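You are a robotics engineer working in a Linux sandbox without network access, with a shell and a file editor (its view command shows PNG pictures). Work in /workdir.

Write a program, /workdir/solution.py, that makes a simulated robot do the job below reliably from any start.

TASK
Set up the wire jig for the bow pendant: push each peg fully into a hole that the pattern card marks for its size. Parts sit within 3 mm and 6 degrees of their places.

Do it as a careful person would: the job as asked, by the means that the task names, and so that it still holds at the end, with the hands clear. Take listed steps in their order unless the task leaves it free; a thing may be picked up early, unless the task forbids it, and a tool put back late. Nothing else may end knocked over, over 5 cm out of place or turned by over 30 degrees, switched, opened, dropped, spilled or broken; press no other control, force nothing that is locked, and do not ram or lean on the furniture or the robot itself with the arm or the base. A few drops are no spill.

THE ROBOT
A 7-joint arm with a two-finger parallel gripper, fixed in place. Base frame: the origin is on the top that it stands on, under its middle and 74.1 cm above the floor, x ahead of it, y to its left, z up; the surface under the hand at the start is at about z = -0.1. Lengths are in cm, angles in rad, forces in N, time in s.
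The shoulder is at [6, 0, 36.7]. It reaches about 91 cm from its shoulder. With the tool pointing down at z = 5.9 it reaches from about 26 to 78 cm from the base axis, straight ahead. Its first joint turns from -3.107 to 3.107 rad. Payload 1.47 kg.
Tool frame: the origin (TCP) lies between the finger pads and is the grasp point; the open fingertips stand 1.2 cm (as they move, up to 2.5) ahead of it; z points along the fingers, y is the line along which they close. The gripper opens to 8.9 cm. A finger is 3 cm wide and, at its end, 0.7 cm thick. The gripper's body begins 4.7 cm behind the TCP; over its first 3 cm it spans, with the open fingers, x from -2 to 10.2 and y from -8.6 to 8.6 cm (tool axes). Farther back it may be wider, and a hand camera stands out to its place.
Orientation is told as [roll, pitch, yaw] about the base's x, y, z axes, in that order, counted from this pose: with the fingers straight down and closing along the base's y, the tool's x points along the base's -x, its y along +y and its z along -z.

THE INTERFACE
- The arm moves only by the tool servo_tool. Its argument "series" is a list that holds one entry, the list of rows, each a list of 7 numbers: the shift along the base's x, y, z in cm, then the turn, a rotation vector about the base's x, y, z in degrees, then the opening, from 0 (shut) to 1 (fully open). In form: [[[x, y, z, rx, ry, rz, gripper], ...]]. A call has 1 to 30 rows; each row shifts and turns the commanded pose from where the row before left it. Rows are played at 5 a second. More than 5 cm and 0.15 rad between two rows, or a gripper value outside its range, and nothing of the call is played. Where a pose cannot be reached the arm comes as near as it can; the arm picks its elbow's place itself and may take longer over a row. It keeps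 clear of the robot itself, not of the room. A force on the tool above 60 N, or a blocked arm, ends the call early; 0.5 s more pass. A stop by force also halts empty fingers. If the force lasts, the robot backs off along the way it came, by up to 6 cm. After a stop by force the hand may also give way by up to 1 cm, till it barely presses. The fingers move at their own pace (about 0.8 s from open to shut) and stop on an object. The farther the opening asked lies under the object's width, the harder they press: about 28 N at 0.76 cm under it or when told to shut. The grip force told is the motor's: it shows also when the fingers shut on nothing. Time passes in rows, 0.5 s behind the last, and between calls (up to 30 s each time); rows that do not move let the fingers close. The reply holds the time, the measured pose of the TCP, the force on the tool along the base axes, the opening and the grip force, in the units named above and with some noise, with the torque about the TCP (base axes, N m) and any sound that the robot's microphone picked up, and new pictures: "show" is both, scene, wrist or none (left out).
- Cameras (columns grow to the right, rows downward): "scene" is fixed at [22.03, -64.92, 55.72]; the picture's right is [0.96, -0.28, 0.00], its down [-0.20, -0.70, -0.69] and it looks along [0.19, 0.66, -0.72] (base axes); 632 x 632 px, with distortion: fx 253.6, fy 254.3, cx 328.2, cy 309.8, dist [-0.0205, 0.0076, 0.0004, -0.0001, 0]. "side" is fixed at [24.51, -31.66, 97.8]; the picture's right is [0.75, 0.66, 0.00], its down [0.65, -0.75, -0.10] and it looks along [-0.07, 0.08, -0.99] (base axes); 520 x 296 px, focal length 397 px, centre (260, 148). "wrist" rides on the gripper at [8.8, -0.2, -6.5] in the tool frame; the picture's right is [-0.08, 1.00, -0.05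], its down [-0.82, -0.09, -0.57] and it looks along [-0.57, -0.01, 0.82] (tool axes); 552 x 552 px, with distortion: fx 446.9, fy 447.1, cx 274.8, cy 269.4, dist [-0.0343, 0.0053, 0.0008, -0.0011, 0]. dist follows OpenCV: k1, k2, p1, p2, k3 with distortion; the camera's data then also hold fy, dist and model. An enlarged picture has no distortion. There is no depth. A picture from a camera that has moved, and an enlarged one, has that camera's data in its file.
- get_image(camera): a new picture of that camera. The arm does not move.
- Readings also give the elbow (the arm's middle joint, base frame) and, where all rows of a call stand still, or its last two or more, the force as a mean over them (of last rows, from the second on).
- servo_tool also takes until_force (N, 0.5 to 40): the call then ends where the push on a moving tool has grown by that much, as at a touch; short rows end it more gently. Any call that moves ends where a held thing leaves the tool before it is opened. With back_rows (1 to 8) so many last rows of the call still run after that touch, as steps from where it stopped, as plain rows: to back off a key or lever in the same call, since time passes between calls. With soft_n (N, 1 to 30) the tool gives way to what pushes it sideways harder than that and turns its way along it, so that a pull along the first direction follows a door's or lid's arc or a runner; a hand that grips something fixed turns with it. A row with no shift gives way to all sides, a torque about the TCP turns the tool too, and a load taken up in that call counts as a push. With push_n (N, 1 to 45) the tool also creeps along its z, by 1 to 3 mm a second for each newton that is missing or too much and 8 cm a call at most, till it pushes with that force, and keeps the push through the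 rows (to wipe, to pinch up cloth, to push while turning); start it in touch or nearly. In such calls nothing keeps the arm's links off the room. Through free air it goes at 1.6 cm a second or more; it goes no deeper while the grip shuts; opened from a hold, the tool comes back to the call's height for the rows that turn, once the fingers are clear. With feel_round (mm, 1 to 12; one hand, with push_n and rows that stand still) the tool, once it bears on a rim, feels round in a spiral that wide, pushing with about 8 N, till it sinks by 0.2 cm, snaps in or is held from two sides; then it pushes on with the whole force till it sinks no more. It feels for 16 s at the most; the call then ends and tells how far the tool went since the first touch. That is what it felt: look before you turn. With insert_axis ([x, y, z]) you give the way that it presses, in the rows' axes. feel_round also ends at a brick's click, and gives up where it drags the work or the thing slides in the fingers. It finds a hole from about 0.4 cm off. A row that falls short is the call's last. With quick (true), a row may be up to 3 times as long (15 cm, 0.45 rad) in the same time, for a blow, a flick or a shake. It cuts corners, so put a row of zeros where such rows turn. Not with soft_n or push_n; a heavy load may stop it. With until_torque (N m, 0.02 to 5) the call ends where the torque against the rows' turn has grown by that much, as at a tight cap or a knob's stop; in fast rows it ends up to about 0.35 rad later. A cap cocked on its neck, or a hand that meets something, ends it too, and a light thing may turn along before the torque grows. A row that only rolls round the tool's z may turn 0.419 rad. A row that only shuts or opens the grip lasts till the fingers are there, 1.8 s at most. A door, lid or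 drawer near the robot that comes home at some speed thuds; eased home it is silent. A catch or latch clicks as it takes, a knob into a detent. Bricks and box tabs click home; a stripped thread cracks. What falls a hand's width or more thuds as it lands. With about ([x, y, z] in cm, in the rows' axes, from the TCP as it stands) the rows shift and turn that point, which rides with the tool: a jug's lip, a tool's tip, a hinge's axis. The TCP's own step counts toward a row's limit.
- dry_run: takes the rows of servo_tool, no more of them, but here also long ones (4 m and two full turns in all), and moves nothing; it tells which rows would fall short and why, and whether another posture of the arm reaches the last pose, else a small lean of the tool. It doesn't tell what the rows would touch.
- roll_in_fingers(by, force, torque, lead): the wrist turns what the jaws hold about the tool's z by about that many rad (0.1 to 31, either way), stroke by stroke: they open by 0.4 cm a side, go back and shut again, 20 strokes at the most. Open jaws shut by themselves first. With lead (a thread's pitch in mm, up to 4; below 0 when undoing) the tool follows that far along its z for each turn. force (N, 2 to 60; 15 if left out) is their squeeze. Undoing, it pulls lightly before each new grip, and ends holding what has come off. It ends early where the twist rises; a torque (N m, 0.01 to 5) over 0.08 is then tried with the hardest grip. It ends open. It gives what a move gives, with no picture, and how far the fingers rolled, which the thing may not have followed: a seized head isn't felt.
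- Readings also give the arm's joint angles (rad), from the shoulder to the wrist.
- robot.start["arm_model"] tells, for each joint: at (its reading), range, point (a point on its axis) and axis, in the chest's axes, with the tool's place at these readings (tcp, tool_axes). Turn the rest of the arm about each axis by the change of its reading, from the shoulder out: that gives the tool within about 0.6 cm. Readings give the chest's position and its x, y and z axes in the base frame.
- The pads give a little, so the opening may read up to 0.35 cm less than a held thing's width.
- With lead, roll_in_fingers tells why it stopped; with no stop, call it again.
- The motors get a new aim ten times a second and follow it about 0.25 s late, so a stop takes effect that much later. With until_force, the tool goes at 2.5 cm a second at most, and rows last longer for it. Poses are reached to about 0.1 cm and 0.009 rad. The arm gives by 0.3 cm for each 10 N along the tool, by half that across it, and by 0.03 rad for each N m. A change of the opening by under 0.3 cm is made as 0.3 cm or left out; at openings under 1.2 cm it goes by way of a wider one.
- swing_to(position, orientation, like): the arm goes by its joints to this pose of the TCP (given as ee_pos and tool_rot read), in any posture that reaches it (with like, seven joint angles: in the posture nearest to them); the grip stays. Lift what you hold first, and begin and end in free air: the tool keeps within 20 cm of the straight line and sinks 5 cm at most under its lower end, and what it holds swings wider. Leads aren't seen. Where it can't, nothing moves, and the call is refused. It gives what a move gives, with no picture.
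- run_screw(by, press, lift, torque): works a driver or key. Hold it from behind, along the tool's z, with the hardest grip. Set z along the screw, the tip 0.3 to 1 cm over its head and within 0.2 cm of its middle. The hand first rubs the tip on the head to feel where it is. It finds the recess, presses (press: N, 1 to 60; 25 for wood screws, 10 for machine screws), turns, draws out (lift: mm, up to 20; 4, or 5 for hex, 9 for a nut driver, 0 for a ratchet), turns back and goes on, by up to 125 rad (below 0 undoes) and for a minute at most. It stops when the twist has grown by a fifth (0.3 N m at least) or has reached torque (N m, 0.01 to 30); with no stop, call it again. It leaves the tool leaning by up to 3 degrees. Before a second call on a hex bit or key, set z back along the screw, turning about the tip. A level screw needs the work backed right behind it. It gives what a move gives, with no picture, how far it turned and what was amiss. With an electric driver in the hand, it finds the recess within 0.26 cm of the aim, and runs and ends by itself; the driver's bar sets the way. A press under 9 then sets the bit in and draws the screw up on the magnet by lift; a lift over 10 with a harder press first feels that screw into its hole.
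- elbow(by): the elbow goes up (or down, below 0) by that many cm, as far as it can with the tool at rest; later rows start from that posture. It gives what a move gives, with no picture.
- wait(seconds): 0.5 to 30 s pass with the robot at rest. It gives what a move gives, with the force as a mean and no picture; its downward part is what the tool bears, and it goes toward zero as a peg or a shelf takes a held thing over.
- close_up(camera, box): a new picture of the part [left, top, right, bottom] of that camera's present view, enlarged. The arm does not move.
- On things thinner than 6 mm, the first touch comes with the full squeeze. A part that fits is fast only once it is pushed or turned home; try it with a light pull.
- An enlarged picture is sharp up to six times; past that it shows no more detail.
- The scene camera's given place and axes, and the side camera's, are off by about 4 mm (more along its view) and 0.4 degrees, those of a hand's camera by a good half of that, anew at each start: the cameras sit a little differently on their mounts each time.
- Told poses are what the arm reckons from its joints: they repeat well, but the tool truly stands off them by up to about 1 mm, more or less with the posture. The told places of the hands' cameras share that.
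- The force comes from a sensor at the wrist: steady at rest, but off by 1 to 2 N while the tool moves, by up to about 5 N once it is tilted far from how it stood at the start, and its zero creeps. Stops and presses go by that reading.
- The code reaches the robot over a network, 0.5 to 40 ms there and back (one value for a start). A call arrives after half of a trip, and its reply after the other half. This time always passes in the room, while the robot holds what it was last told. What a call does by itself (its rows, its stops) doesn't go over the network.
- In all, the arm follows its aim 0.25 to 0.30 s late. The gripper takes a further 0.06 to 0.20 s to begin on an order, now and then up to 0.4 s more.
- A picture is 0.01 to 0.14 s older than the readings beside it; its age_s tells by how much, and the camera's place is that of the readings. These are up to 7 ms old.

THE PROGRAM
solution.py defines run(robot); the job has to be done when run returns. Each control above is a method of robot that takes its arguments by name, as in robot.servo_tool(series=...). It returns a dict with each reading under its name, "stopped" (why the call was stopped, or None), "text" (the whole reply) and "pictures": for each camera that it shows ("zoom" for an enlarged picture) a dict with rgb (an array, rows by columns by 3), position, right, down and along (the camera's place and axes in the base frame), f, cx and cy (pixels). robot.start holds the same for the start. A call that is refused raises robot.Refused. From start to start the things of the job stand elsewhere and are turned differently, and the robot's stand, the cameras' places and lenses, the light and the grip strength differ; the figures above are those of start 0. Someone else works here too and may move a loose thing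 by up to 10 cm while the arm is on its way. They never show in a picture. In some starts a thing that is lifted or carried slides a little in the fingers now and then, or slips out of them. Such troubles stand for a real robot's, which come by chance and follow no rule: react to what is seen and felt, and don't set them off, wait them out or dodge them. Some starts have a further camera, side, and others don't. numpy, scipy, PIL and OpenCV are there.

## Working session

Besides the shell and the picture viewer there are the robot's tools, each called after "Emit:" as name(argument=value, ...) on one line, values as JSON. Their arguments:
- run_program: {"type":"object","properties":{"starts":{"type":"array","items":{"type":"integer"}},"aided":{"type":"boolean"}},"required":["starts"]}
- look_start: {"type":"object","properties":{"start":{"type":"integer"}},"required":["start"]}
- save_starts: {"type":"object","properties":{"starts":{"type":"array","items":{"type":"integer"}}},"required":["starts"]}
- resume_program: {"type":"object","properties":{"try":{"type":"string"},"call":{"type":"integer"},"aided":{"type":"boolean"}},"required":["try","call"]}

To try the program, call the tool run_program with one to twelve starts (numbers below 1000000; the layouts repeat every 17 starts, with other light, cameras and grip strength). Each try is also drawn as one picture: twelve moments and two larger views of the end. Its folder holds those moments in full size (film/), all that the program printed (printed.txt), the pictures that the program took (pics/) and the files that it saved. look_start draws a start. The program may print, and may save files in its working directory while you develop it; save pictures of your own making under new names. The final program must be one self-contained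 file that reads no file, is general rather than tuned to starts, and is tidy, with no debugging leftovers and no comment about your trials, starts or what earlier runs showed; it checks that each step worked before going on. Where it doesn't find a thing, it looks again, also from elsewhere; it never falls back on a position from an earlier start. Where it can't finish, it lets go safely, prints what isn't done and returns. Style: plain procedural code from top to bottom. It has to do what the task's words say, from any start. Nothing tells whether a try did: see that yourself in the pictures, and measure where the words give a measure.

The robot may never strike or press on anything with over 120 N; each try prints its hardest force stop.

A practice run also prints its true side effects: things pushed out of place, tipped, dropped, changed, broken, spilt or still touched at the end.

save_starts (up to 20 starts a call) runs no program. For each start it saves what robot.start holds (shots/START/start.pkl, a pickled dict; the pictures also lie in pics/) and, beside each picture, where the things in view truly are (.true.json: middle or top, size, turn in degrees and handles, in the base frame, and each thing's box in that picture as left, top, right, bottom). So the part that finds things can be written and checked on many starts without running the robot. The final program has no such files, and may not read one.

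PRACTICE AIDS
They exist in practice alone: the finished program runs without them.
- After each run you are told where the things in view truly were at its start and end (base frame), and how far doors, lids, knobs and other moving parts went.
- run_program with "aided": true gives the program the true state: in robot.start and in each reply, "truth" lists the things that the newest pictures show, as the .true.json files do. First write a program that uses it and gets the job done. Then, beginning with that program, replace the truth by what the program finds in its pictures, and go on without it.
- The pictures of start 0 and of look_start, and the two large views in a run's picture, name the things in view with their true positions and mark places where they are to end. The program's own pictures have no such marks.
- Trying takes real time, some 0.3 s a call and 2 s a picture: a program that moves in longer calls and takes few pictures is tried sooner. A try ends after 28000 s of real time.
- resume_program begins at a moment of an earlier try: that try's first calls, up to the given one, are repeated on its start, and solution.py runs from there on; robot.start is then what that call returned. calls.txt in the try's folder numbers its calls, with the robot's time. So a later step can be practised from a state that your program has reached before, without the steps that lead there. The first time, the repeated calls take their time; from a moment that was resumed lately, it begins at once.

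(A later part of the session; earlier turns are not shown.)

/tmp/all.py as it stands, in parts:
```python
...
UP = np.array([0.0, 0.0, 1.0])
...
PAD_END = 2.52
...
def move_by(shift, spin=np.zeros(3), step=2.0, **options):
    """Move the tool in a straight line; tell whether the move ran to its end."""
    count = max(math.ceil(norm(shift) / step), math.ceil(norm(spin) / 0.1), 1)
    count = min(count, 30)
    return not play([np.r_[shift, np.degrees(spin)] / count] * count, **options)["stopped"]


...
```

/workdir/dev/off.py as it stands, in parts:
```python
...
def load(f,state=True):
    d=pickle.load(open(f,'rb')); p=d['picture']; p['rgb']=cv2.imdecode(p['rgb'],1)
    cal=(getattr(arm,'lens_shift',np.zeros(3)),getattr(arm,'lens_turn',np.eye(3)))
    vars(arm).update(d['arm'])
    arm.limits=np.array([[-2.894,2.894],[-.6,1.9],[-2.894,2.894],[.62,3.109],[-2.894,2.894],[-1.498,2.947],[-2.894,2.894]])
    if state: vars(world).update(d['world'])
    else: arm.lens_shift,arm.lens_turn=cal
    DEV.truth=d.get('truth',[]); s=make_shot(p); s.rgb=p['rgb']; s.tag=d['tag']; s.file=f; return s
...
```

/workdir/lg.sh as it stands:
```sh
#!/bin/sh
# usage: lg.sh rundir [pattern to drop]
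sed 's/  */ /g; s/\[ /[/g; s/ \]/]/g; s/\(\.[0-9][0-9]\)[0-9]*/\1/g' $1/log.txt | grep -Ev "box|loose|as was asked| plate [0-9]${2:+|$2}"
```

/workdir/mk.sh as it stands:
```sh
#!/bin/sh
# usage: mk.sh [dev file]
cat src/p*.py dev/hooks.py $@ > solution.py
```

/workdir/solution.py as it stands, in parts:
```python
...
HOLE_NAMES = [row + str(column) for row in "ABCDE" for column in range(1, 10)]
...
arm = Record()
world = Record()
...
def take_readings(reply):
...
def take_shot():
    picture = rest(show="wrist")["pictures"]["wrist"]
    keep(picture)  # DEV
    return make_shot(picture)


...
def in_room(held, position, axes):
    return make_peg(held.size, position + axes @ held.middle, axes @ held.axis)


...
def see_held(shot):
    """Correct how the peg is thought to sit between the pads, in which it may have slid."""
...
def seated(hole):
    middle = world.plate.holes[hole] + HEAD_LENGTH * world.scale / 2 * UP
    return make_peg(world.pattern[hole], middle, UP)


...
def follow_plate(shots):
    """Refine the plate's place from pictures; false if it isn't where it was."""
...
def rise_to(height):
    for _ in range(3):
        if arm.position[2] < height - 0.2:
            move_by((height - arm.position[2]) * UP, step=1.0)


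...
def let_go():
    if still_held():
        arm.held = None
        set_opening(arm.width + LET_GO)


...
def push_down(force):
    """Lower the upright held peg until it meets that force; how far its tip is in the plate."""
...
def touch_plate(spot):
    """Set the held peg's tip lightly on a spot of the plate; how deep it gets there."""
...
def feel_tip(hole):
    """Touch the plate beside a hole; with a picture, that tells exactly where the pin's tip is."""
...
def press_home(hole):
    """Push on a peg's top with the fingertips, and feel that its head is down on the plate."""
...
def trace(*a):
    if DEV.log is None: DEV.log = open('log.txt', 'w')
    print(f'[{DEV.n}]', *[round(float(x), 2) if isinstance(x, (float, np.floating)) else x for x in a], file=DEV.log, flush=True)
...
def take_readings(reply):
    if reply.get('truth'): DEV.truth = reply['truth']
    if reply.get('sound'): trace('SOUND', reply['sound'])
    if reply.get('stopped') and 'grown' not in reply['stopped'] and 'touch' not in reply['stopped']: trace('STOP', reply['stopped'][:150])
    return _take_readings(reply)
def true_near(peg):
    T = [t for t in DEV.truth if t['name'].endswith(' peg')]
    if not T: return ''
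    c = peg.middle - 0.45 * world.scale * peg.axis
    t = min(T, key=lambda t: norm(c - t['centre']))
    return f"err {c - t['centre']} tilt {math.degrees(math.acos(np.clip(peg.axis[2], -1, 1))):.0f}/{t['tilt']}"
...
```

```bash
cd /workdir; mkdir -p bak; cp -r src bak/src1; ./lg.sh runs/010_start9 "glimpse| down|held|over|press .. 8" | cut -c1-150 | head -90
```

```text
[7] calibrated 4 0.34 [0. -0.11 -0.04] [0.13 -0.09 0.02] [31.04 24.53 1.44] 0.91
[7] felt True 1.24 1.44 [-0.2 0.3 0.3]
[7] calibrated 4 0.35 [0.02 -0.2 0.03] [0.16 -0.1 0.01] [31.04 24.53 1.24] 0.92
[10] survey placed 0 0
[22] PICK 1 [20.33 8.54 1.51] [-0. 0. 1.] cost 2.44 seat [1.6 -0. 2.9] [-0.47 0. -0.88] [0.45 -0.02 0. 2.89 0.13 0.76 0.07]
[24] push 3.5 0.29 [0.2 0.7 -1.2]
[24] push 6 0.45 [0. 0.3 0.3]
[24] push 6 0.45 [0.1 0.3 0.2]
[24] push 13 0.85 [0. 0.1 0.4]
[24] press A5 20 True -0.07 [-0.6 0.3 2.2]
[24] PICK 0 [20.8 39.46 1.45] [0. 0. 1.] cost 0.3 seat [0.8 -0. 2.1] [0. 0. -1.] [1.21 0.33 0. 2.45 0. 0.36 -0.37]
[26] push 3.5 0.26 [0.2 -0.2 0.]
[26] push 6 0.45 [0.2 -0.1 0.]
[26] push 6 0.45 [0.1 0. -0.2]
[26] push 13 0.92 [-0.1 0.1 0.2]
[26] press D9 20 True -0.05 [0.7 -0.3 0.4]
[26] PICK 1 [31.44 40.16 1.45] [-0. 0. 1.] cost 0.22 seat [0.6 -0. 2.1] [0. 0. -1.] [1. 0.45 0. 2.24 0. 0.45 -0.57]
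[27] way [array([30., 41., 12.]), array([33., 28., 9.])]
[28] push 3.5 0.33 [-0.1 0.4 -0.7]
[28] push 6 0.5 [-0.6 0. -0.4]
[28] push 6 0.56 [-0.4 0.1 -1.5]
[28] push 13 0.89 [-0.9 0.3 0.3]
[28] press D7 20 True -0.1 [-0.8 -0.5 1.5]
[28] PICK 2 [19.79 43.03 2.28] [0. 0. 1.] cost 0.04 seat [0. 0. 2.1] [0. 0. -1.] [1.26 0.39 0. 2.31 0. 0.44 -0.57]
[30] push 3.5 0.16 [-0.2 1.1 0.8]
[30] push 6 0.19 [0.9 2.9 -0.6]
[30] push 6 0.19 [0.6 2.4 0.]
[30] push 3.5 -0.02 [0. 0.3 0.1]
[31] ON PLATE -0.07 err [-0.16 0.07 -0.03] tilt 0/4
[31] push 3.5 0.29 [0.2 -0.2 0.1]
[31] push 6 0.41 [0.4 0.5 0.2]
[31] push 6 0.41 [0.4 0.8 0.1]
[31] push 13 0.74 [0.4 0. 0.2]
[31] press B8 20 True -0.07 [-0.8 -0.5 1.9]
[31] PICK 1 [29.38 52.04 1.47] [0. 0. 1.] cost 0.31 seat [-0.8 0. 2.1] [0. 0. -1.] [1.15 0.71 0. 1.77 0. 0.66 -0.42]
[32] way [array([32., 24., 12.]), array([31., 26., 9.])]
[33] push 3.5 0.29 [-0.1 0.2 -0.5]
[33] push 6 0.3 [-0.2 0.1 0.2]
[33] push 6 0.37 [0.3 0.3 -1.2]
[33] push 13 0.55 [-0.1 -0.3 0.3]
[33] press C5 20 True 0.24 [0.9 0.6 0.7]
[33] press C5 32 True 0.08 [0.1 0.3 0.6]
[33] PICK 1 [36.81 9.36 1.47] [0. 0. 1.] cost 0.25 seat [-0.6 0. 2.1] [0. 0. -1.] [0.3 0.16 0. 2.76 0. 0.23 -0.48]
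[35] push 3.5 0.27 [-0.1 0. 0.]
[35] push 6 0.48 [-0.3 0.1 0.4]
[35] push 6 0.48 [-0.4 0.1 0.2]
[35] push 13 0.9 [-0.6 -0.2 0.9]
[35] press D3 20 True -0.09 [-0.8 -0.1 2.1]
[35] PICK 2 [30.66 6.34 2.33] [0. 0. 1.] cost 0.35 seat [-0. -0. 2.3] [-0.12 0. -0.99] [0.25 -0.02 0. 2.89 -0. 0.39 -0.01]
[37] push 3.5 0.26 [2.5 -1.3 -2.7]
[37] push 6 0.3 [0.9 -0.5 -1.]
[37] push 6 0.32 [0.6 -0.6 -0.3]
[37] push 13 0.86 [0.4 -0.1 0.4]
[37] press B2 20 True -0.06 [0. -0.1 0.2]
[37] PICK 0 [25.52 5.88 2.25] [0. 0. 1.] cost 0.76 seat [0.8 0. 2.3] [-0.36 0. -0.93] [0.29 -0.01 0. 2.86 0.01 0.66 0.01]
[39] push 3.5 0.26 [-0.1 0.9 0.7]
[39] push 6 0.4 [-0.1 0.2 -1.2]
[39] push 6 0.4 [-0.7 0.4 0.7]
[39] push 13 0.89 [0. 0.3 1.]
[39] press D1 20 True -0.04 [-0.8 -0.3 3.4]
[39] PICK 0 [34. -1.85 1.45] [0. 0. 1.] cost 0.45 seat [0.6 -0. 2.2] [-0.12 0. -0.99] [0.03 0.06 -0.14 2.89 -0.56 0.22 -1.14]
[41] push 3.5 0.32 [-0.1 0.3 -0.3]
[41] push 6 0.45 [0.4 0.3 0.5]
[41] push 6 0.48 [0.6 0.4 0.4]
[41] push 13 0.93 [0.6 0.2 0.8]
[41] press E6 20 True -0.05 [-0.6 -0.8 1.3]
[41] PICK 0 [33.93 52.58 1.45] [0. 0. 1.] cost 0.07 seat [0. 0. 2.1] [0. 0. -1.] [1.08 0.76 0. 1.69 0. 0.7 -1.27]
[42] way [array([34., 22., 12.]), array([35., 23., 9.])]
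[43] push 3.5 0.36 [-0.2 -0.4 0.8]
[43] push 6 0.35 [-0.4 -0.4 1.2]
[43] push 6 0.34 [-0.5 -0.2 1.4]
[43] push 13 1.05 [-1. -1. 1.7]
[43] press E4 20 True -0.05 [-0.1 0.7 0.4]
[43] PICK 0 [28.49 -2.56 1.51] [0. 0. 1.] cost 0.81 seat [0.6 0. 2.4] [-0.36 0. -0.93] [-0.32 0.01 0.03 2.9 0.65 0.53 0.41]
[43] way [array([34., 23., 13.]), array([29., -3., 9.])]
[44] way [array([28., 20., 13.]), array([27., 20., 10.])]
[45] push 3.5 0.15 [-0.2 -0.4 0.6]
[45] push 6 0.16 [-0.1 -0.1 0.7]
[45] push 3.5 -0.0 [-0.4 -0.3 1.2]
[46] ON PLATE -0.02 err [-0.1 0.01 -0.03] tilt 0/0
[46] push 3.5 0.2 [0. 0.2 1.]
[46] push 6 0.21 [0. 0.1 1.]
[46] push 6 0.21 [0. 0.1 1.]
[46] push 3.5 0.02 [-0.6 -0.2 0.4]
[46] push 3.5 0.14 [-0.5 0. 0.7]
[46] push 6 0.14 [-0.2 -0.1 0.9]
[46] push 3.5 0.16 [-0.3 0.4 0.7]
[46] push 6 0.24 [1.2 2.1 -1.6]
[46] push 6 0.88 [1.2 2.4 0.]
[46] press A3 20 True -0.04 [-1. 0.3 1.2]
```

```bash
cd /workdir; ./lg.sh runs/010_start0 "glimpse|\] down|press .. 8" | cut -c1-130
```

```text
[9] calibrated 4 0.34 [0.3 0.2 -0.36] [0.17 0.3 -0.36] [29.62 -13.7 1.39] 0.97
[9] felt True 1.5 1.39 [-0.5 -0.2 0.4]
[9] calibrated 4 0.36 [0.3 0.22 -0.52] [0.08 0.31 -0.35] [29.62 -13.7 1.5] 0.98
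[12] survey placed 0 0
[24] PICK 2 [14.48 -32.1 1.14] [-0.99 0.15 0.] cost 3.4 seat [-0.6 0. 2.5] [-0.56 0. -0.83] [-1.99 0.48 0.1 2.5 1.18 1. -2.76]
[25] way [array([11., -31., 11.]), array([30., -21., 9.])]
[25] REFUSED it found no way there; nothing moved [-1.08 0.19 0.11 2.69 1.24 0.61 0.48] [-1.97 0.3 0.06 2.59 1.1 0.98 -2.66]
[26] held 0.62 [-0.04 -0.04 0. 0.] 0.65 [0.01 -0.06 0.5 0.05]
[26] over B8 err [-0.08 -0.08 0.11] tilt 0/1 [-1.24 0.19 0.27 2.69 1.21 0.58 0.49]
[26] push 3.5 0.08 [-1.8 -0.8 -0.3]
[26] push 6 0.09 [-2.3 -0.9 -1.1]
[26] push 3.5 -0.11 [-1.6 -0.4 -0.1]
[27] held 0.66 [0.07 0. 0. 0.] 0.79 [0.1 0.02 0.65 0.11]
[27] ON PLATE 0.09 err [0.06 -0.02 0.01] tilt 6/1
[27] push 3.5 0.46 [-0.7 -0.4 -0.3]
[27] press B8 20 True -0.13 [-0.6 0.4 1.5]
[27] PICK 0 [23.45 -0.84 0.61] [0.06 -1. -0.] cost 6.46 seat [0.6 0. 2.3] [1. -0. 0.07] [0.22 0.19 0.03 2.78 2.77 -0.21 -1.02]
[28] no insertion False
[28] set down 86 [21.29 -45.68 0.52] [-0.86 -0.5 -0.] 2.93 0.56
[28] way [array([22., -2., 11.]), array([23., -45., 11.]), array([22., -45., 8.])]
[31] PICK 0 [21.25 -45.71 0.58] [-0.87 -0.5 0.] cost 2.96 seat [-0.8 0. 2.6] [-0.56 0. -0.83] [-1.69 0.89 0.09 1.66 0.74 1.32 -2.6
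[31] way [array([20., -47., 11.]), array([20., -47., 8.])]
[32] way [array([20., -45., 11.]), array([24., -17., 9.])]
[33] held 0.71 [-0.06 -0.04 0. 0.] 0.71 [-0.04 -0.02 0. 0.07]
[33] over E6 err [-0. -0.08 0.06] tilt 0/1 [-1.11 0.1 0. 2.81 0.97 0.69 0.34]
[33] push 3.5 0.12 [-1.6 0.5 0.7]
[33] push 6 0.13 [-1.4 0.5 0.3]
[33] push 3.5 -0.07 [-1.6 -0.2 0.3]
[34] held 0.7 [0.03 0. 0. 0.] 0.67 [0. 0.02 0.15 0.03]
[34] ON PLATE -0.03 err [0. -0.02 0.02] tilt 0/1
[34] push 3.5 0.19 [-1.7 0.5 0.1]
[34] push 6 0.2 [-1.5 0.2 0.3]
[34] push 6 0.21 [-1.6 0.1 0.3]
[34] push 3.5 0.08 [-1.7 -0.1 -0.2]
[34] push 3.5 0.08 [-1.3 0.2 0.3]
[34] push 3.5 0.13 [-0.9 -0.4 0.1]
[34] push 6 0.2 [1.4 -2.2 -4.1]
[34] push 6 0.2 [-0.8 -0.8 0.1]
[34] push 3.5 -0.02 [-1.7 -0.2 0.2]
[34] push 3.5 -0.01 [-1.5 -0.1 -0.1]
[35] held 0.67 [-0.03 0. 0. 0.] 0.67 [-0.03 0. 0.15 -0.03]
[35] ON PLATE -0.05 err [0.1 -0.01 0.02] tilt 0/2
[35] push 3.5 0.2 [-1.6 -0.2 0.2]
[35] push 6 0.2 [-1.2 -0.3 0.5]
[35] push 6 0.21 [-1.2 -0.2 0.5]
[35] push 3.5 0.01 [-1.6 -0.1 0.]
[35] push 3.5 -0.0 [-1.7 -0.2 -0.1]
[35] push 3.5 0.2 [0.1 -2.9 -4.4]
[35] push 6 0.2 [-1.6 -0.9 -0.1]
[35] push 6 0.21 [-2. -2.7 -0.4]
[35] push 3.5 0.03 [-1.2 -0.2 -0.1]
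[35] push 3.5 -0.04 [-1.6 0.1 0.1]
[35] push 3.5 -0.01 [-1.6 -0.2 -0.1]
[35] INSERT FAILED
[35] set down 79 [13.71 -37.7 1.79] [0. -0. 1.] 1.65 0.11
[38] PICK 1 [39.8 2.73 0.75] [1. 0. 0.] cost 5.83 seat [0. -0. 2.2] [-1. 0. 0.] [-0.03 0.21 0.1 2.69 0.52 0.26 2.71]
[39] no insertion False
[39] set down 76 [25.74 -49.67 0.72] [1. 0.01 -0.] 2.74 0.39
[39] way [array([38., 2., 12.]), array([27., -50., 11.]), array([26., -50., 8.])]
[42] PICK 1 [25.64 -49.32 0.75] [1. 0. 0.] cost 2.66 seat [-0.6 0. 2.6] [-0.56 0. -0.83] [-0.82 1.14 -0.08 1.19 -0.62 1.56 2.52]
[42] way [array([29., -51., 11.]), array([27., -49., 8.])]
[43] way [array([26., -51., 12.]), array([27., -18., 12.]), array([26., -19., 9.])]
[44] held 0.75 [-0.06 -0.04 0. 0.] 0.71 [-0.07 -0.02 0.15 0.1]
[44] over D7 err [0.08 -0.02 -0.02] tilt 1/1 [-1.02 0.1 -0.04 2.81 1.23 0.64 0.39]
[44] push 3.5 0.68 [-1.1 0.2 0.4]
[44] press D7 20 True -0.09 [-1.5 -1.3 1.7]
[44] PICK 2 [32.86 14.39 1.08] [-0.1 1. -0.] cost 5.1 seat [0. 0. 1.7] [1. -0. 0.] [0.49 0.15 -0. 2.83 -0. 0.17 -1.18]
[45] no insertion False
[45] set down 79 [25.26 -49.69 1.01] [1. -0.01 -0.] 2.86 0.36
[45] way [array([36., 12., 15.]), array([23., -48., 14.]), array([25., -50., 8.])]
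[48] PICK 2 [25.06 -49.66 1.07] [1. 0. -0.] cost 1.97 seat [-0.2 0. 2.6] [-0.56 0. -0.83] [-0.83 1.14 -0.08 1.18 -0.63 1.56 2.52]
[48] way [array([29., -50., 11.]), array([27., -50., 8.])]
[49] way [array([26., -50., 11.]), array([33., -9., 13.]), array([33., -9., 10.])]
[50] held 0.66 [-0.09 -0.04 0. 0.] 0.75 [0.03 0. 0.65 0.13]
[50] over B2 err [-0.15 0.17 -0.16] tilt 7/0 [-0.53 0.3 0.02 2.47 0.36 0.93 0.24]
[50] push 3.5 0.18 [-1.4 0.1 2.5]
[50] push 6 0.19 [-1.7 0.2 2.5]
[50] push 6 0.19 [-1.7 -0.1 2.3]
[50] push 3.5 0.07 [-1.8 -0.4 2.6]
[51] held 0.76 [0. 0. 0. 0.] 0.78 [0. -0.02 0.5 -0.02]
[51] ON PLATE 0.08 err [-0.13 0.15 0.02] tilt 0/7
[51] push 3.5 0.59 [-1.9 0.1 2.7]
[51] push 6 0.6 [-1.9 -0.1 2.7]
[51] push 6 0.6 [-1.9 0.1 2.6]
[51] push 13 0.61 [-2.3 0.4 3.1]
[51] way [array([31., -7., 17.]), array([28., -8., 21.]), array([32., -7., 11.])]
[51] press B2 20 True -0.07 [-0.4 0. 2.]
[51] PICK 0 [20.91 8.91 2.76] [0. 0. 1.] cost 0.98 seat [1. 0. 2.2] [-0.47 0. -0.88] [0.36 -0.03 0.01 2.89 0.25 0.76 0.15]
[51] way [array([31., -5., 17.]), array([21., 9., 10.])]
[53] held 0.71 [0. -0.04 0. 0.] 0.72 [0. -0.02 0. 0.]
[53] over D1 err [0.09 0.06 0.06] tilt 0/1 [-0.23 0.12 -0.01 2.69 0.02 0.82 0.]
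[53] push 3.5 0.16 [-0.5 -0.4 1.3]
[53] push 6 0.19 [-0.7 -0.3 1.6]
[53] push 6 0.21 [-0.6 -0.4 0.9]
[53] push 3.5 -0.07 [-0.4 -0.3 1.6]
[54] held 0.66 [0. 0. 0. 0.] 0.68 [-0.03 0.02 0. 0.03]
[54] ON PLATE -0.05 err [0.06 -0. 0.02] tilt 0/1
[54] push 3.5 0.16 [-1. -0.2 1.8]
[54] push 6 0.27 [-0.9 -0.1 1.1]
[54] push 6 0.28 [-0.7 -0.2 1.3]
[54] push 13 0.48 [-0.8 -0.4 1.7]
[54] press D1 20 True -0.05 [-1.1 0.9 2.7]
[54] PICK 1 [26.39 13.06 1.85] [0. 0. 1.] cost 0.99 seat [-0.4 0. 2.5] [-0.24 0. -0.97] [0.68 0.01 -0.01 2.88 -0.45 0.45 -0.47]
[55] WIDTH 0.79 1.56 [-0.33 -0.53 -0.17]
[58] PICK 1 [33.07 17.57 0.78] [-0.83 -0.56 0.] cost 5.45 seat [0. 0. 2.1] [-1. -0. 0.] [0.58 0.18 0. 2.77 -0. 0.2 -0.01]
[59] no insertion False
[59] set down 83 [21.23 -49.61 0.72] [1. -0. 0.] 3.15 0.43
[59] way [array([29., 19., 18.]), array([22., -50., 11.]), array([21., -50., 8.])]
[62] PICK 1 [21.29 -49.51 0.75] [1. 0. 0.] cost 2.51 seat [-0.6 0. 2.6] [-0.56 0. -0.83] [-0.87 1.04 -0.08 1.37 -0.67 1.46 2.54]
[62] way [array([19., -48., 17.]), array([23., -50., 8.])]
[63] way [array([25., -50., 11.]), array([36., -16., 12.]), array([35., -15., 9.])]
[64] held 0.59 [-0.03 -0.04 0. 0.] 0.62 [0.04 -0.04 0.15 0.12]
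[64] over A5 err [0.04 0. 0.02] tilt 0/0 [-0.65 0.42 0.02 2.27 0.26 1.02 0.22]
[64] push 3.5 0.13 [-1.7 0.2 2.2]
[64] push 6 0.14 [-1.8 0.2 2.]
[64] push 3.5 -0.04 [-1.5 -0.2 2.]
[65] held 0.63 [0. 0.04 0. 0.] 0.63 [0. 0.04 0. 0.]
[65] ON PLATE -0.02 err [-0.03 -0. 0.02] tilt 0/1
[65] push 3.5 0.11 [-1.5 0.4 2.2]
[65] push 6 0.19 [-0.7 -0.1 0.8]
[65] push 6 0.74 [-1.1 0.4 2.]
[65] press A5 20 True -0.08 [-0.6 -0.5 0.7]
[65] PICK 0 [40.46 -38.04 1.82] [0. 0. 1.] cost 0.45 seat [1. 0. 2.] [0. 0. -1.] [-0.82 0.56 0. 2.04 -0. 0.55 2.32]
[66] STOP the held thing left the tool; the commanded pose is now the measured one
[66] NO WAY TO HOLE
[66] LOST 0.4 [35.79 -19.19 9.66]
[66] no insertion False
[69] survey placed 5 5
[72] way [array([20., 24., 23.]), array([34., 23., 23.]), array([35., 23., 20.])]
[81] PICK 0 [35.93 -19.11 2.13] [-0.41 0.91 0.] cost 5.1 seat [0. 0. 2.3] [-1. 0. 0.] [-0.57 0.18 0. 2.66 -0. 0.3 0.58]
[82] no insertion False
[82] set down 76 [25.19 -49.64 0.52] [1. 0. 0.] 2.53 0.48
[82] way [array([27., -50., 11.]), array([25., -50., 8.])]
[85] PICK 0 [25.26 -49.6 0.58] [1. 0. 0.] cost 2.95 seat [-0.6 0. 2.8] [-0.62 0. -0.79] [-0.84 1.07 -0.07 1.27 -0.6 1.48 2.52]
[85] way [array([27., -50., 17.]), array([27., -50., 8.])]
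[86] way [array([25., -47., 12.]), array([24., -25., 12.]), array([25., -23., 9.])]
[87] held 0.77 [-0.06 0. 0. 0.] 0.77 [-0.06 0. 0.15 0.]
[87] over D9 err [0.05 -0.04 0.07] tilt 1/1 [-1.26 0.21 0.05 2.67 1.12 0.73 0.37]
[87] push 3.5 0.13 [-2. -0.5 0.]
[87] push 6 0.19 [-1.9 -1.1 -2.2]
[87] push 6 0.35 [-2.1 -1.3 -2.1]
[87] push 13 0.68 [-2.4 -0.5 0.2]
[87] press D9 20 True -0.08 [-1.2 0.1 2.6]
[90] PICK 0 [19.57 -38.54 1.82] [0. 0. 1.] cost 1.31 seat [0. -0. 2.8] [0.24 0. -0.97] [-1.38 0.29 0.1 2.5 0.63 0.36 -1.88]
[91] way [array([34., -11., 13.]), array([34., -10., 10.])]
[92] held 0.67 [-0.04 -0.04 0. 0.] 0.67 [-0.04 -0.04 0. -0.02]
[92] over A3 err [0.02 -0.09 0.06] tilt 0/1 [-0.42 0.11 0.02 2.68 0.26 0.57 -2.74]
[92] push 3.5 0.15 [-1.2 -0.3 0.8]
[92] push 6 0.15 [-1.1 -0.2 0.9]
[92] push 3.5 -0.04 [-1.1 -0.1 0.7]
[93] held 0.69 [0. 0. 0. 0.] 0.69 [0. 0. 0. 0.]
[93] ON PLATE -0.04 err [-0.01 -0.05 0.02] tilt 0/1
[93] push 3.5 0.19 [-0.6 -0.3 0.8]
[93] push 6 0.2 [-0.7 -0.2 1.]
[93] push 6 0.2 [-0.8 -0.1 0.9]
[93] push 3.5 0.19 [-1. 0.4 0.9]
[93] push 6 0.2 [-1.1 0. 0.7]
[93] push 6 0.22 [-1.1 0. 0.9]
[93] push 3.5 0.12 [-0.7 -0.3 1.3]
[93] push 6 0.27 [1.4 -1.1 -2.6]
[93] push 6 0.27 [1.6 -0.7 0.2]
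[93] push 3.5 -0.07 [-1.2 -0.1 0.9]
[93] push 3.5 -0.08 [-1.1 0. 0.7]
[93] push 3.5 -0.06 [-1.2 -0.2 0.9]
[94] held 0.61 [-0.01 0.08 0. 0.] 0.7 [-0.04 0.04 -0.35 -0.13]
[94] ON PLATE -0.25 err [0.02 -0.08 0.] tilt 7/6
[94] push 3.5 0.24 [-1.1 0.1 1.3]
[94] push 6 0.24 [-1.2 0.2 1.2]
[94] push 6 0.24 [-1.2 0.1 1.2]
[94] push 3.5 -0.08 [-0.8 -0.2 1.3]
[94] push 3.5 -0.09 [-1.1 -0.1 1.2]
[94] push 3.5 -0.07 [-1. -0.2 1.5]
[94] push 3.5 -0.05 [-0.9 -0.1 0.9]
[94] push 3.5 -0.09 [-1.1 0.1 0.9]
[94] push 3.5 -0.05 [-1.2 0. 1.1]
[94] INSERT FAILED
[94] set down 76 [41.91 14.11 1.79] [0. -0. 1.] 1.62 0.07
[94] way [array([36., 19., 18.]), array([41., 15., 9.])]
[97] PICK 0 [41.96 14.02 1.83] [0. 0. 1.] cost 0.01 seat [0. 0. 2.] [0. 0. -1.] [0.37 0.27 -0. 2.55 -0. 0.32 -1.72]
[98] way [array([41., 13., 12.]), array([34., -18., 9.])]
[98] STOP the held thing left the tool; the commanded pose is now the measured one
[98] NO WAY TO HOLE
[98] LOST 0.4 [36.95 -13.92 9.81]
[98] no insertion False
[101] survey placed 6 6
[113] PICK 0 [39.85 -14.56 0.58] [0.94 -0.35 -0.] cost 5.81 seat [0. -0. 2.3] [-1. 0. 0.] [-0.5 0.28 0.07 2.58 0.42 0.33 2.66]
[114] STOP stopped in row 6: the held thing left the tool; the commanded pose is now the measured one
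[114] LOST 0.32 [39.69 -14.98 7.9]
[117] PICK 0 [41.57 -10.23 0.57] [-0.42 0.91 -0.] cost 8.58 seat [1.4 0. 2.3] [-1. 0. -0.] [-0.45 0.25 0.23 2.71 0.47 0.08 0.44]
[117] way [array([39., -10., 12.]), array([41., -9., 8.])]
[118] no insertion False
[118] set down 68 [25.19 -49.67 0.52] [1. -0. -0.] 2.73 0.5
[118] way [array([38., -10., 12.]), array([28., -49., 11.]), array([27., -50., 8.])]
[121] PICK 0 [25.21 -49.72 0.58] [1. 0. 0.] cost 2.91 seat [-0.6 0. 2.8] [-0.62 0. -0.79] [-0.84 1.07 -0.07 1.27 -0.6 1.48 2.52]
[121] way [array([27., -52., 17.]), array([27., -50., 8.])]
[122] way [array([25., -51., 11.]), array([24., -13., 12.]), array([24., -13., 9.])]
[123] held 0.68 [-0.09 0. 0. 0.] 0.68 [-0.08 0.02 0.15 -0.05]
[123] over E4 err [-0.02 -0.05 0.08] tilt 0/1 [-1.02 0.13 -0.03 2.8 0.85 0.8 0.26]
[123] push 3.5 0.12 [-2.7 0.6 0.5]
[123] push 6 0.13 [-2.7 0.4 0.5]
[123] push 3.5 -0.14 [-2.7 -0.1 0.5]
[124] held 0.75 [0.07 0. 0. 0.] 0.76 [0.07 0. 0. 0.06]
[124] ON PLATE -0.06 err [0.05 0.02 0.02] tilt 0/1
[124] push 3.5 0.22 [-2.8 0.3 0.6]
[124] push 6 0.21 [-2.8 0.5 0.9]
[124] push 6 0.22 [-2.6 0.3 0.5]
[124] push 3.5 0.08 [-2.8 0.2 -0.3]
[124] push 6 0.24 [-2.7 0. -0.3]
[124] push 6 0.24 [-2.9 0.1 0.4]
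[124] push 3.5 -0.11 [-2.8 0.2 0.2]
[124] push 3.5 -0.12 [-2.9 0. 0.2]
[124] push 3.5 -0.1 [-2.8 0.1 0.3]
[124] push 3.5 -0.13 [-3.1 0.1 0.2]
[125] held 0.72 [0.06 0. 0. 0.] 0.78 [0.1 0. 0. 0.1]
[125] ON PLATE -0.05 err [0.15 0.11 0.02] tilt 0/3
[125] push 3.5 0.03 [-3.2 0.2 0.5]
[125] STOP stopped in row 7: the held thing left the tool; the commanded pose is now the measured one
[125] push 3.5 0.11 [-2.8 0.3 0.3]
[125] LOST 0.4 [24.42 -13.22 5.27]
[125] INSERT FAILED
[128] survey placed 6 6
[143] PICK 0 [25.77 -11.05 2.86] [-0. 0. 1.] cost 0.52 seat [0. -0. 2.3] [-0.24 0. -0.97] [-0.54 -0.04 -0. 2.88 0.11 0.54 0.14]
[144] STOP stopped in row 4: the held thing left the tool; the commanded pose is now the measured one
[144] LOST 0.29 [26.1 -11.44 10.06]
[147] PICK 0 [22.24 12.38 1.85] [0. 0. 1.] cost 1.47 seat [-0. 0. 2.6] [-0.36 0. -0.93] [0.85 -0.02 -0.01 2.91 -0.45 0.58 -0.31]
[147] way [array([29., -14., 22.]), array([22., 13., 9.])]
[148] way [array([27., -16., 13.]), array([26., -16., 10.])]
[149] held 0.74 [-0.04 0. 0. 0.] 0.76 [-0.04 -0.02 0. -0.03]
[149] over E6 err [-0.01 -0.01 0.11] tilt 1/0 [-0.62 0.11 -0.08 2.68 0.05 0.71 0.03]
[149] push 3.5 0.2 [-1.5 0.6 -0.5]
[149] push 6 0.2 [-1.9 0.7 0.9]
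[149] push 6 0.21 [-1.8 0.7 1.]
[149] push 3.5 -0.04 [-1.7 0.5 0.8]
[150] held 0.71 [0.01 0. 0. 0.] 0.71 [0.01 -0.02 0. -0.02]
[150] ON PLATE 0.0 err [-0.07 0.05 0.02] tilt 0/1
[150] push 3.5 0.18 [-1.7 0.5 1.2]
[150] push 6 0.19 [-1.4 0.4 0.7]
[150] push 6 0.2 [-1.5 0.4 0.9]
[150] push 3.5 0.11 [-1.6 -0.2 0.8]
[150] push 6 0.21 [0.5 -0.9 -3.1]
[150] push 6 0.21 [-1. -0.7 0.7]
[150] push 3.5 -0.05 [-1.4 0.4 0.8]
[150] push 3.5 -0.04 [-1.4 0.4 0.7]
[150] push 3.5 -0.04 [-1.4 0.4 0.6]
[150] push 3.5 -0.06 [-1.4 0.3 0.8]
[151] held 0.63 [0. 0. 0. 0.] 0.66 [0.04 0.02 -0.15 0.06]
[151] ON PLATE -0.02 err [-0.05 0.05 0.02] tilt 0/5
[151] push 3.5 0.0 [-1.6 0.2 1.]
[151] push 3.5 0.2 [-1.2 -0.4 -0.8]
[151] push 6 0.21 [-0.9 0.2 0.7]
[151] push 6 0.21 [-0.9 0.2 0.7]
[151] push 3.5 -0.02 [-1.5 0.1 0.8]
[151] push 3.5 0.02 [-1.3 0.3 1.]
[151] push 3.5 -0.0 [-1.4 0.2 0.5]
[151] push 3.5 -0.02 [-1.3 0.4 0.6]
[151] push 3.5 -0.0 [-1.3 0.3 0.9]
[151] INSERT FAILED
[151] set down 70 [13.51 -29.5 1.79] [-0. 0. 1.] 0.98 0.04
[154] PICK 0 [13.87 -26.48 0.55] [0.13 0.99 0.] cost 5.2 seat [-0. -0. 2.3] [-1. 0. 0.07] [-1.3 0.1 0.02 2.87 0.11 0.24 0.31]
[155] no insertion False
[155] set down 70 [21.33 -49.57 0.52] [1. -0. 0.] 2.4 0.49
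[155] way [array([15., -28., 11.]), array([21., -50., 8.])]
[158] PICK 0 [21.32 -49.59 0.55] [1. 0. 0.] cost 3.11 seat [-0.8 0. 2.8] [-0.5 0. -0.87] [-0.85 1.11 -0.08 1.28 -0.69 1.54 2.54]
[158] way [array([21., -49., 17.]), array([23., -50., 8.])]
[159] way [array([22., -48., 11.]), array([34., -10., 13.]), array([34., -11., 10.])]
[160] held 0.66 [0. -0.04 0. 0.] 0.66 [0. -0.04 0. 0.]
[160] over A3 err [0.04 -0.08 0.01] tilt 0/1 [-0.66 0.23 0.04 2.58 0.62 0.75 0.41]
[160] push 3.5 0.15 [-2.6 0.4 1.1]
[160] push 6 0.15 [-2.4 0.3 1.]
[160] push 3.5 -0.15 [-2.3 0. 1.]
[161] held 0.53 [0.09 0.04 0. 0.] 0.63 [0.14 -0.06 0.5 0.06]
[161] ON PLATE 0.05 err [0.02 0.07 0.01] tilt 3/3
[161] push 3.5 0.2 [-2.3 0.4 1.3]
[161] push 6 0.2 [-2.2 0.4 1.4]
[161] push 6 0.2 [-2. 0.2 1.3]
[161] push 3.5 0.01 [-2.7 -0.1 1.2]
[161] push 3.5 -0.03 [-2.1 0.1 1.1]
[161] push 3.5 -0.05 [-2.5 -0.2 1.4]
[161] push 3.5 0.21 [-2.7 0.5 1.2]
[161] push 6 0.22 [-2.3 0.4 0.8]
[161] push 6 0.22 [-2.4 0.3 1.]
[161] STOP stopped in row 1: the held thing left the tool; the commanded pose is now the measured one
[161] STOP stopped in row 1: the held thing left the tool; the commanded pose is now the measured one
[161] LOST 0.4 [34.25 -11.55 5.84]
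[161] INSERT FAILED
[164] survey placed 6 6
[171] END guard 1578.29
```

```bash
cd /workdir; head -3 runs/010_start0/calls.txt | cut -c1-200; grep -n "wrist" runs/010_start0/calls.txt | sed -n '33p;34p;92p;93p' | cut -c1-200; ls runs/010_start0/pics | sed -n '33,38p'
```

```text
1 1.3 s swing_to
2 2.1 s servo_tool
3 3.8 s swing_to
045_wrist.json
045_wrist.png
047_wrist.json
047_wrist.png
049_wrist.json
049_wrist.png
```

```bash
cd /workdir; ls runs/010_start0/pics | wc -l; ls runs/010_start0/pics | grep png | sed -n '1,40p' | tr '\n' ' '; cat runs/010_start0/pics/045_wrist.json | cut -c1-400; python3 -c "
import pickle
d=pickle.load(open('runs/010_start0/k/032.pkl','rb')); print(d['tag'],{k:v for k,v in d['picture'].items() if k!='rgb'})"
```

```text
348
000_scene.png 000_side.png 000_wrist.png 002_wrist.png 004_wrist.png 007_wrist.png 009_wrist.png 012_wrist.png 014_wrist.png 017_wrist.png 019_wrist.png 022_wrist.png 033_wrist.png 036_wrist.png 039_wrist.png 042_wrist.png 045_wrist.png 047_wrist.png 049_wrist.png 052_wrist.png 054_wrist.png 057_wrist.png 059_wrist.png 062_wrist.png 065_wrist.png 067_wrist.png 070_wrist.png 076_wrist.png 1000_wrist.png 1002_wrist.png 1004_wrist.png 1006_wrist.png 1008_wrist.png 1010_wrist.png 1012_wrist.png 1014_wrist.png 1016_wrist.png 1018_wrist.png 1020_wrist.png 1022_wrist.png {"position": [16.58, 9.63, 29.37], "right": [-0.9953, 0.097, 0.012], "down": [0.0973, 0.9737, 0.206], "along": [0.0083, 0.2062, -0.9785], "f": 446.9, "cx": 274.8, "cy": 269.4, "fy": 447.1, "dist": [-0.0343, 0.0053, 0.0008, -0.0011, 0], "model": "radial", "age_s": 0.098}
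hole {'position': array([ 16.15, -25.25,   9.62]), 'right': array([-0.672 ,  0.7358,  0.0838]), 'down': array([0.3241, 0.1904, 0.9267]), 'along': array([ 0.6659,  0.6499, -0.3664]), 'f': 446.9, 'cx': 274.8, 'cy': 269.4, 'fy': 447.1, 'dist': array([-0.0343,  0.0053,  0.0008, -0.0011,  0.    ]), 'model': 'radial', 'age_s': 0.088}
```

```bash
cd /workdir; cat > res.py <<'E'
"""usage: res.py rundir picture_index body.py  -> solution.py for resume_program"""
import sys,pickle,base64,glob,os,zlib
d,n,body=sys.argv[1],int(sys.argv[2]),sys.argv[3]
calls=sorted(int(os.path.basename(f).split('_')[0]) for f in glob.glob(d+'/pics/*_wrist.png'))[1:]
x=pickle.load(open(f'{d}/k/{n:03d}.pkl','rb'))
blob=base64.b64encode(zlib.compress(pickle.dumps((x['arm'],x['world'])))).decode()
open('/tmp/res_tail.py','w').write(f'''
import base64,zlib
def run(robot):
    a,w=pickle.loads(zlib.decompress(base64.b64decode("{blob}")))
    vars(arm).update(a); vars(world).update(w); world.shots=[]; arm.robot=robot
    for p in world.loose: p.shots=[]
    take_readings(robot.start)
    body()
'''+open(body).read())
os.system('./mk.sh /tmp/res_tail.py'); print('call',calls[n],x['tag'])
E
cat > dev/b1.py <<'E'
def body():
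    h=HOLE_NAMES.index('E6'); s=take_shot(); see_held(s); follow_plate([s])
    feel_tip(h); touch_plate(world.plate.holes[h])
    for f in (6,9,12,16): push_down(f)
    s=take_shot(); trace(true_near(in_room(arm.held,s.tool,s.tool_axes))); see_held(s)
    p=in_room(arm.held,s.tool,s.tool_axes); z=arm.position[2]
    let_go(); world.placed.add(h); rise_to(z+5); take_shot(); trace(true_near(seated(h)))
    press_home(h); take_shot(); trace(true_near(seated(h)))
E
python3 res.py runs/010_start0 32 dev/b1.py
```

```text
call 186 hole
```

Emit:
resume_program(try="010_start0", call=186, aided=true)

```text
start 0: the program ran to its end; ended at 369 s after 33 calls; force stops 1, the hardest at 60 N; side effects: none; picture: runs/011_start0/film.png
truly, at the start (base frame, cm): wire jig plate middle [29.6, -13.7, 0.7], turned -91.0 degrees; small peg middle [20.9, 8.9, 2.2], turned -37.0 degrees; medium peg middle [26.4, 13.1, 1.3], turned -143.0 degrees; small peg middle [22.2, 12.5, 1.3], turned 127.0 degrees; large peg middle [32.9, 14.0, 1.0], turned 4.0 degrees; small peg middle [23.4, -0.4, 0.5], turned 3.0 degrees; medium peg middle [39.4, 2.8, 0.7], turned 91.0 degrees; medium peg middle [26.3, -41.6, 1.3], turned -121.0 degrees; small peg middle [31.7, -41.3, 1.3], turned -38.0 degrees; large peg middle [15.0, -32.2, 1.0], turned -102.0 degrees; small peg middle [19.6, -38.5, 1.3], turned -76.0 degrees; medium peg middle [38.9, -40.7, 1.3], turned 35.0 degrees; small peg middle [40.5, -38.0, 1.3], turned -110.0 degrees; pattern card middle [52.8, -15.7, 13.2], turned -86.0 degrees; right peg block middle [29.6, -35.1, 0.8], turned -88.0 degrees; left peg block middle [27.8, 6.9, 0.8], turned -88.0 degrees
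truly, at the end (base frame, cm): wire jig plate middle [29.6, -13.7, 0.7], turned -91.0 degrees; small peg middle [20.9, 8.9, 2.2], turned -37.0 degrees; medium peg middle [26.4, 13.1, 1.3], turned -143.0 degrees; small peg middle [22.2, 12.5, 1.3], turned 127.0 degrees; large peg middle [32.9, 14.0, 1.0], turned 4.0 degrees; small peg middle [25.3, -15.8, 2.1], turned 72.0 degrees; medium peg middle [39.4, 2.8, 0.7], turned 91.0 degrees; medium peg middle [26.3, -41.6, 1.3], turned -121.0 degrees; small peg middle [31.7, -41.3, 1.3], turned -38.0 degrees; large peg middle [31.7, -20.1, 2.0], turned -150.0 degrees; small peg middle [19.6, -38.5, 1.3], turned -76.0 degrees; medium peg middle [38.9, -40.7, 1.3], turned 35.0 degrees; small peg middle [40.5, -38.0, 1.3], turned -110.0 degrees; right peg block middle [29.6, -35.1, 0.8], turned -88.0 degrees; left peg block middle [27.8, 6.9, 0.8], turned -88.0 degrees; pattern card middle [52.8, -15.7, 13.2], turned -86.0 degrees
```

```bash
cd /workdir; ./lg.sh $(ls -d runs/* | tail -1)
```

```text
[1] held 0.72 [-0.06 0. 0. 0.] 0.73 [-0.04 0. 0. 0.03]
[1] push 3.5 -0.07 [-1.5 -0.2 0.2]
[2] held 0.71 [0.01 0. 0. 0.] 0.72 [0.03 -0.02 0.15 0.05]
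[2] ON PLATE -0.03 err [0.09 -0.01 0.02] tilt 0/1
[2] push 3.5 0.16 [-1.4 0.2 0.6]
[2] push 6 0.17 [-1.1 0.3 0.5]
[2] push 9 0.25 [-1.5 0. -3.3]
[2] push 12 0.33 [-1.7 0.4 0.8]
[2] STOP stopped in row 12: the force on the tool passed its limit at 60 N (the readings are from after the stop); the commanded pose is now the measured one
[2] push 16 0.64 [-1.9 0.4 1.2]
[3] err [-0.01 -0.03 -0.36] tilt 0/7
[3] held 0.37 [-0.12 0. 0. 0.] 0.68 [-0.34 -0.02 0.15 0.07]
[4] err [0.09 0.05 -0.56] tilt 0/7
[4] press E6 8 True 0.53 [-0.2 0. 0.]
[4] press E6 20 True 0.29 [-0.6 0.3 3.8]
[4] press E6 32 True -0.0 [-1.3 -0.5 5.4]
[5] err [-0.01 -0.05 -0.06] tilt 0/5
```

```bash
cd /workdir; cat > dev/b1.py <<'E'
def body():
    h=HOLE_NAMES.index('E6'); s=take_shot(); see_held(s); follow_plate([s])
    touch_plate(world.plate.holes[h]); push_down(6)
    z=arm.position[2]
    let_go(); world.placed.add(h); rise_to(z+5); take_shot(); trace(true_near(seated(h)))
    press_home(h); take_shot(); trace(true_near(seated(h)))
    z=seated(h).middle[2]+world.scale+PAD_END
    move_by(-4*UP)
    for f in (38,40,40):
        move_by(-3*UP,step=0.1,until_force=f); trace(f,arm.position[2]-z,arm.force); take_shot(); trace(true_near(seated(h)))
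E
python3 res.py runs/010_start0 32 dev/b1.py; cat > fin.py <<'E'
"""final truth check of aided runs: heights and tilts of pegs"""
import sys,glob,pickle,numpy as np
for d in sys.argv[1:]:
    T={}
    for f in sorted(glob.glob(d+'/k/*.pkl'))[-4:]:
        for t in pickle.load(open(f,'rb'))['truth']:
            if t['name'].endswith(' peg'): T[tuple(t['centre'])]=t
    print(d,' '.join(f"{t['name'][0]}{t['centre'][2]}/{t['tilt']}" for t in T.values()))
E
python3 fin.py runs/010*
```

```text
call 186 hole
runs/010_start0 s2.0/0 m2.0/1 s2.3/6 l2.0/0 s1.3/1 m2.0/0 m1.3/0 s1.3/0 l2.0/0 s2.4/12 m1.3/0 s2.0/0
runs/010_start9 s1.8/3 m1.8/0 s1.8/2 l1.8/0 s1.8/0 m1.8/4 m1.8/0 s1.8/3 l1.8/0 s1.8/0 m1.8/0 s1.8/1
```

Emit:
resume_program(try="010_start0", call=186, aided=true)

```text
start 0: the program ran to its end; ended at 367 s after 27 calls; force stops 0; side effects: jg peg d1 is still touched; picture: runs/012_start0/film.png
truly, at the start (base frame, cm): wire jig plate middle [29.6, -13.7, 0.7], turned -91.0 degrees; small peg middle [20.9, 8.9, 2.2], turned -37.0 degrees; medium peg middle [26.4, 13.1, 1.3], turned -143.0 degrees; small peg middle [22.2, 12.5, 1.3], turned 127.0 degrees; large peg middle [32.9, 14.0, 1.0], turned 4.0 degrees; small peg middle [23.4, -0.4, 0.5], turned 3.0 degrees; medium peg middle [39.4, 2.8, 0.7], turned 91.0 degrees; medium peg middle [26.3, -41.6, 1.3], turned -121.0 degrees; small peg middle [31.7, -41.3, 1.3], turned -38.0 degrees; large peg middle [15.0, -32.2, 1.0], turned -102.0 degrees; small peg middle [19.6, -38.5, 1.3], turned -76.0 degrees; medium peg middle [38.9, -40.7, 1.3], turned 35.0 degrees; small peg middle [40.5, -38.0, 1.3], turned -110.0 degrees; pattern card middle [52.8, -15.7, 13.2], turned -86.0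 degrees; right peg block middle [29.6, -35.1, 0.8], turned -88.0 degrees; left peg block middle [27.8, 6.9, 0.8], turned -88.0 degrees
truly, at the end (base frame, cm): wire jig plate middle [29.6, -13.7, 0.7], turned -91.0 degrees; small peg middle [20.9, 8.9, 2.2], turned -37.0 degrees; medium peg middle [26.4, 13.1, 1.3], turned -143.0 degrees; small peg middle [22.2, 12.5, 1.3], turned 127.0 degrees; large peg middle [32.9, 14.0, 1.0], turned 4.0 degrees; small peg middle [25.3, -15.8, 2.0], turned 73.0 degrees; medium peg middle [39.4, 2.8, 0.7], turned 91.0 degrees; medium peg middle [26.3, -41.6, 1.3], turned -121.0 degrees; small peg middle [31.7, -41.3, 1.3], turned -38.0 degrees; large peg middle [31.7, -20.1, 2.0], turned -150.0 degrees; small peg middle [19.6, -38.5, 1.3], turned -76.0 degrees; medium peg middle [38.9, -40.7, 1.3], turned 35.0 degrees; small peg middle [40.5, -38.0, 1.3], turned -110.0 degrees; right peg block middle [29.6, -35.1, 0.8], turned -88.0 degrees; left peg block middle [27.8, 6.9, 0.8], turned -88.0 degrees; pattern card middle [52.8, -15.7, 13.2], turned -86.0 degrees
```

```bash
cd /workdir; ./lg.sh $(ls -d runs/* | tail -1)
```

```text
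[1] held 0.73 [-0.04 0. 0. 0.] 0.75 [-0.06 -0.02 0. 0.03]
[1] push 3.5 0.16 [-1.5 0. 0.4]
[1] push 6 0.16 [-1.5 0. 0.3]
[2] err [-0.02 -0.03 -0.66] tilt 0/0
[2] press E6 8 True 0.53 [-0.1 -0.1 0.4]
[2] press E6 20 True -0.1 [-0.2 0.1 -0.1]
[3] err [-0.02 -0.03 0.04] tilt 0/0
[3] 38 -0.07 [-0.2 0.3 0.2]
[4] err [-0.02 -0.03 0.04] tilt 0/0
[4] 40 -0.08 [1. 2. 3.]
[5] err [-0.02 -0.03 0.04] tilt 0/0
[5] 40 -0.07 [-0.9 -0.3 1.7]
[6] err [-0.02 -0.03 0.04] tilt 0/0
```

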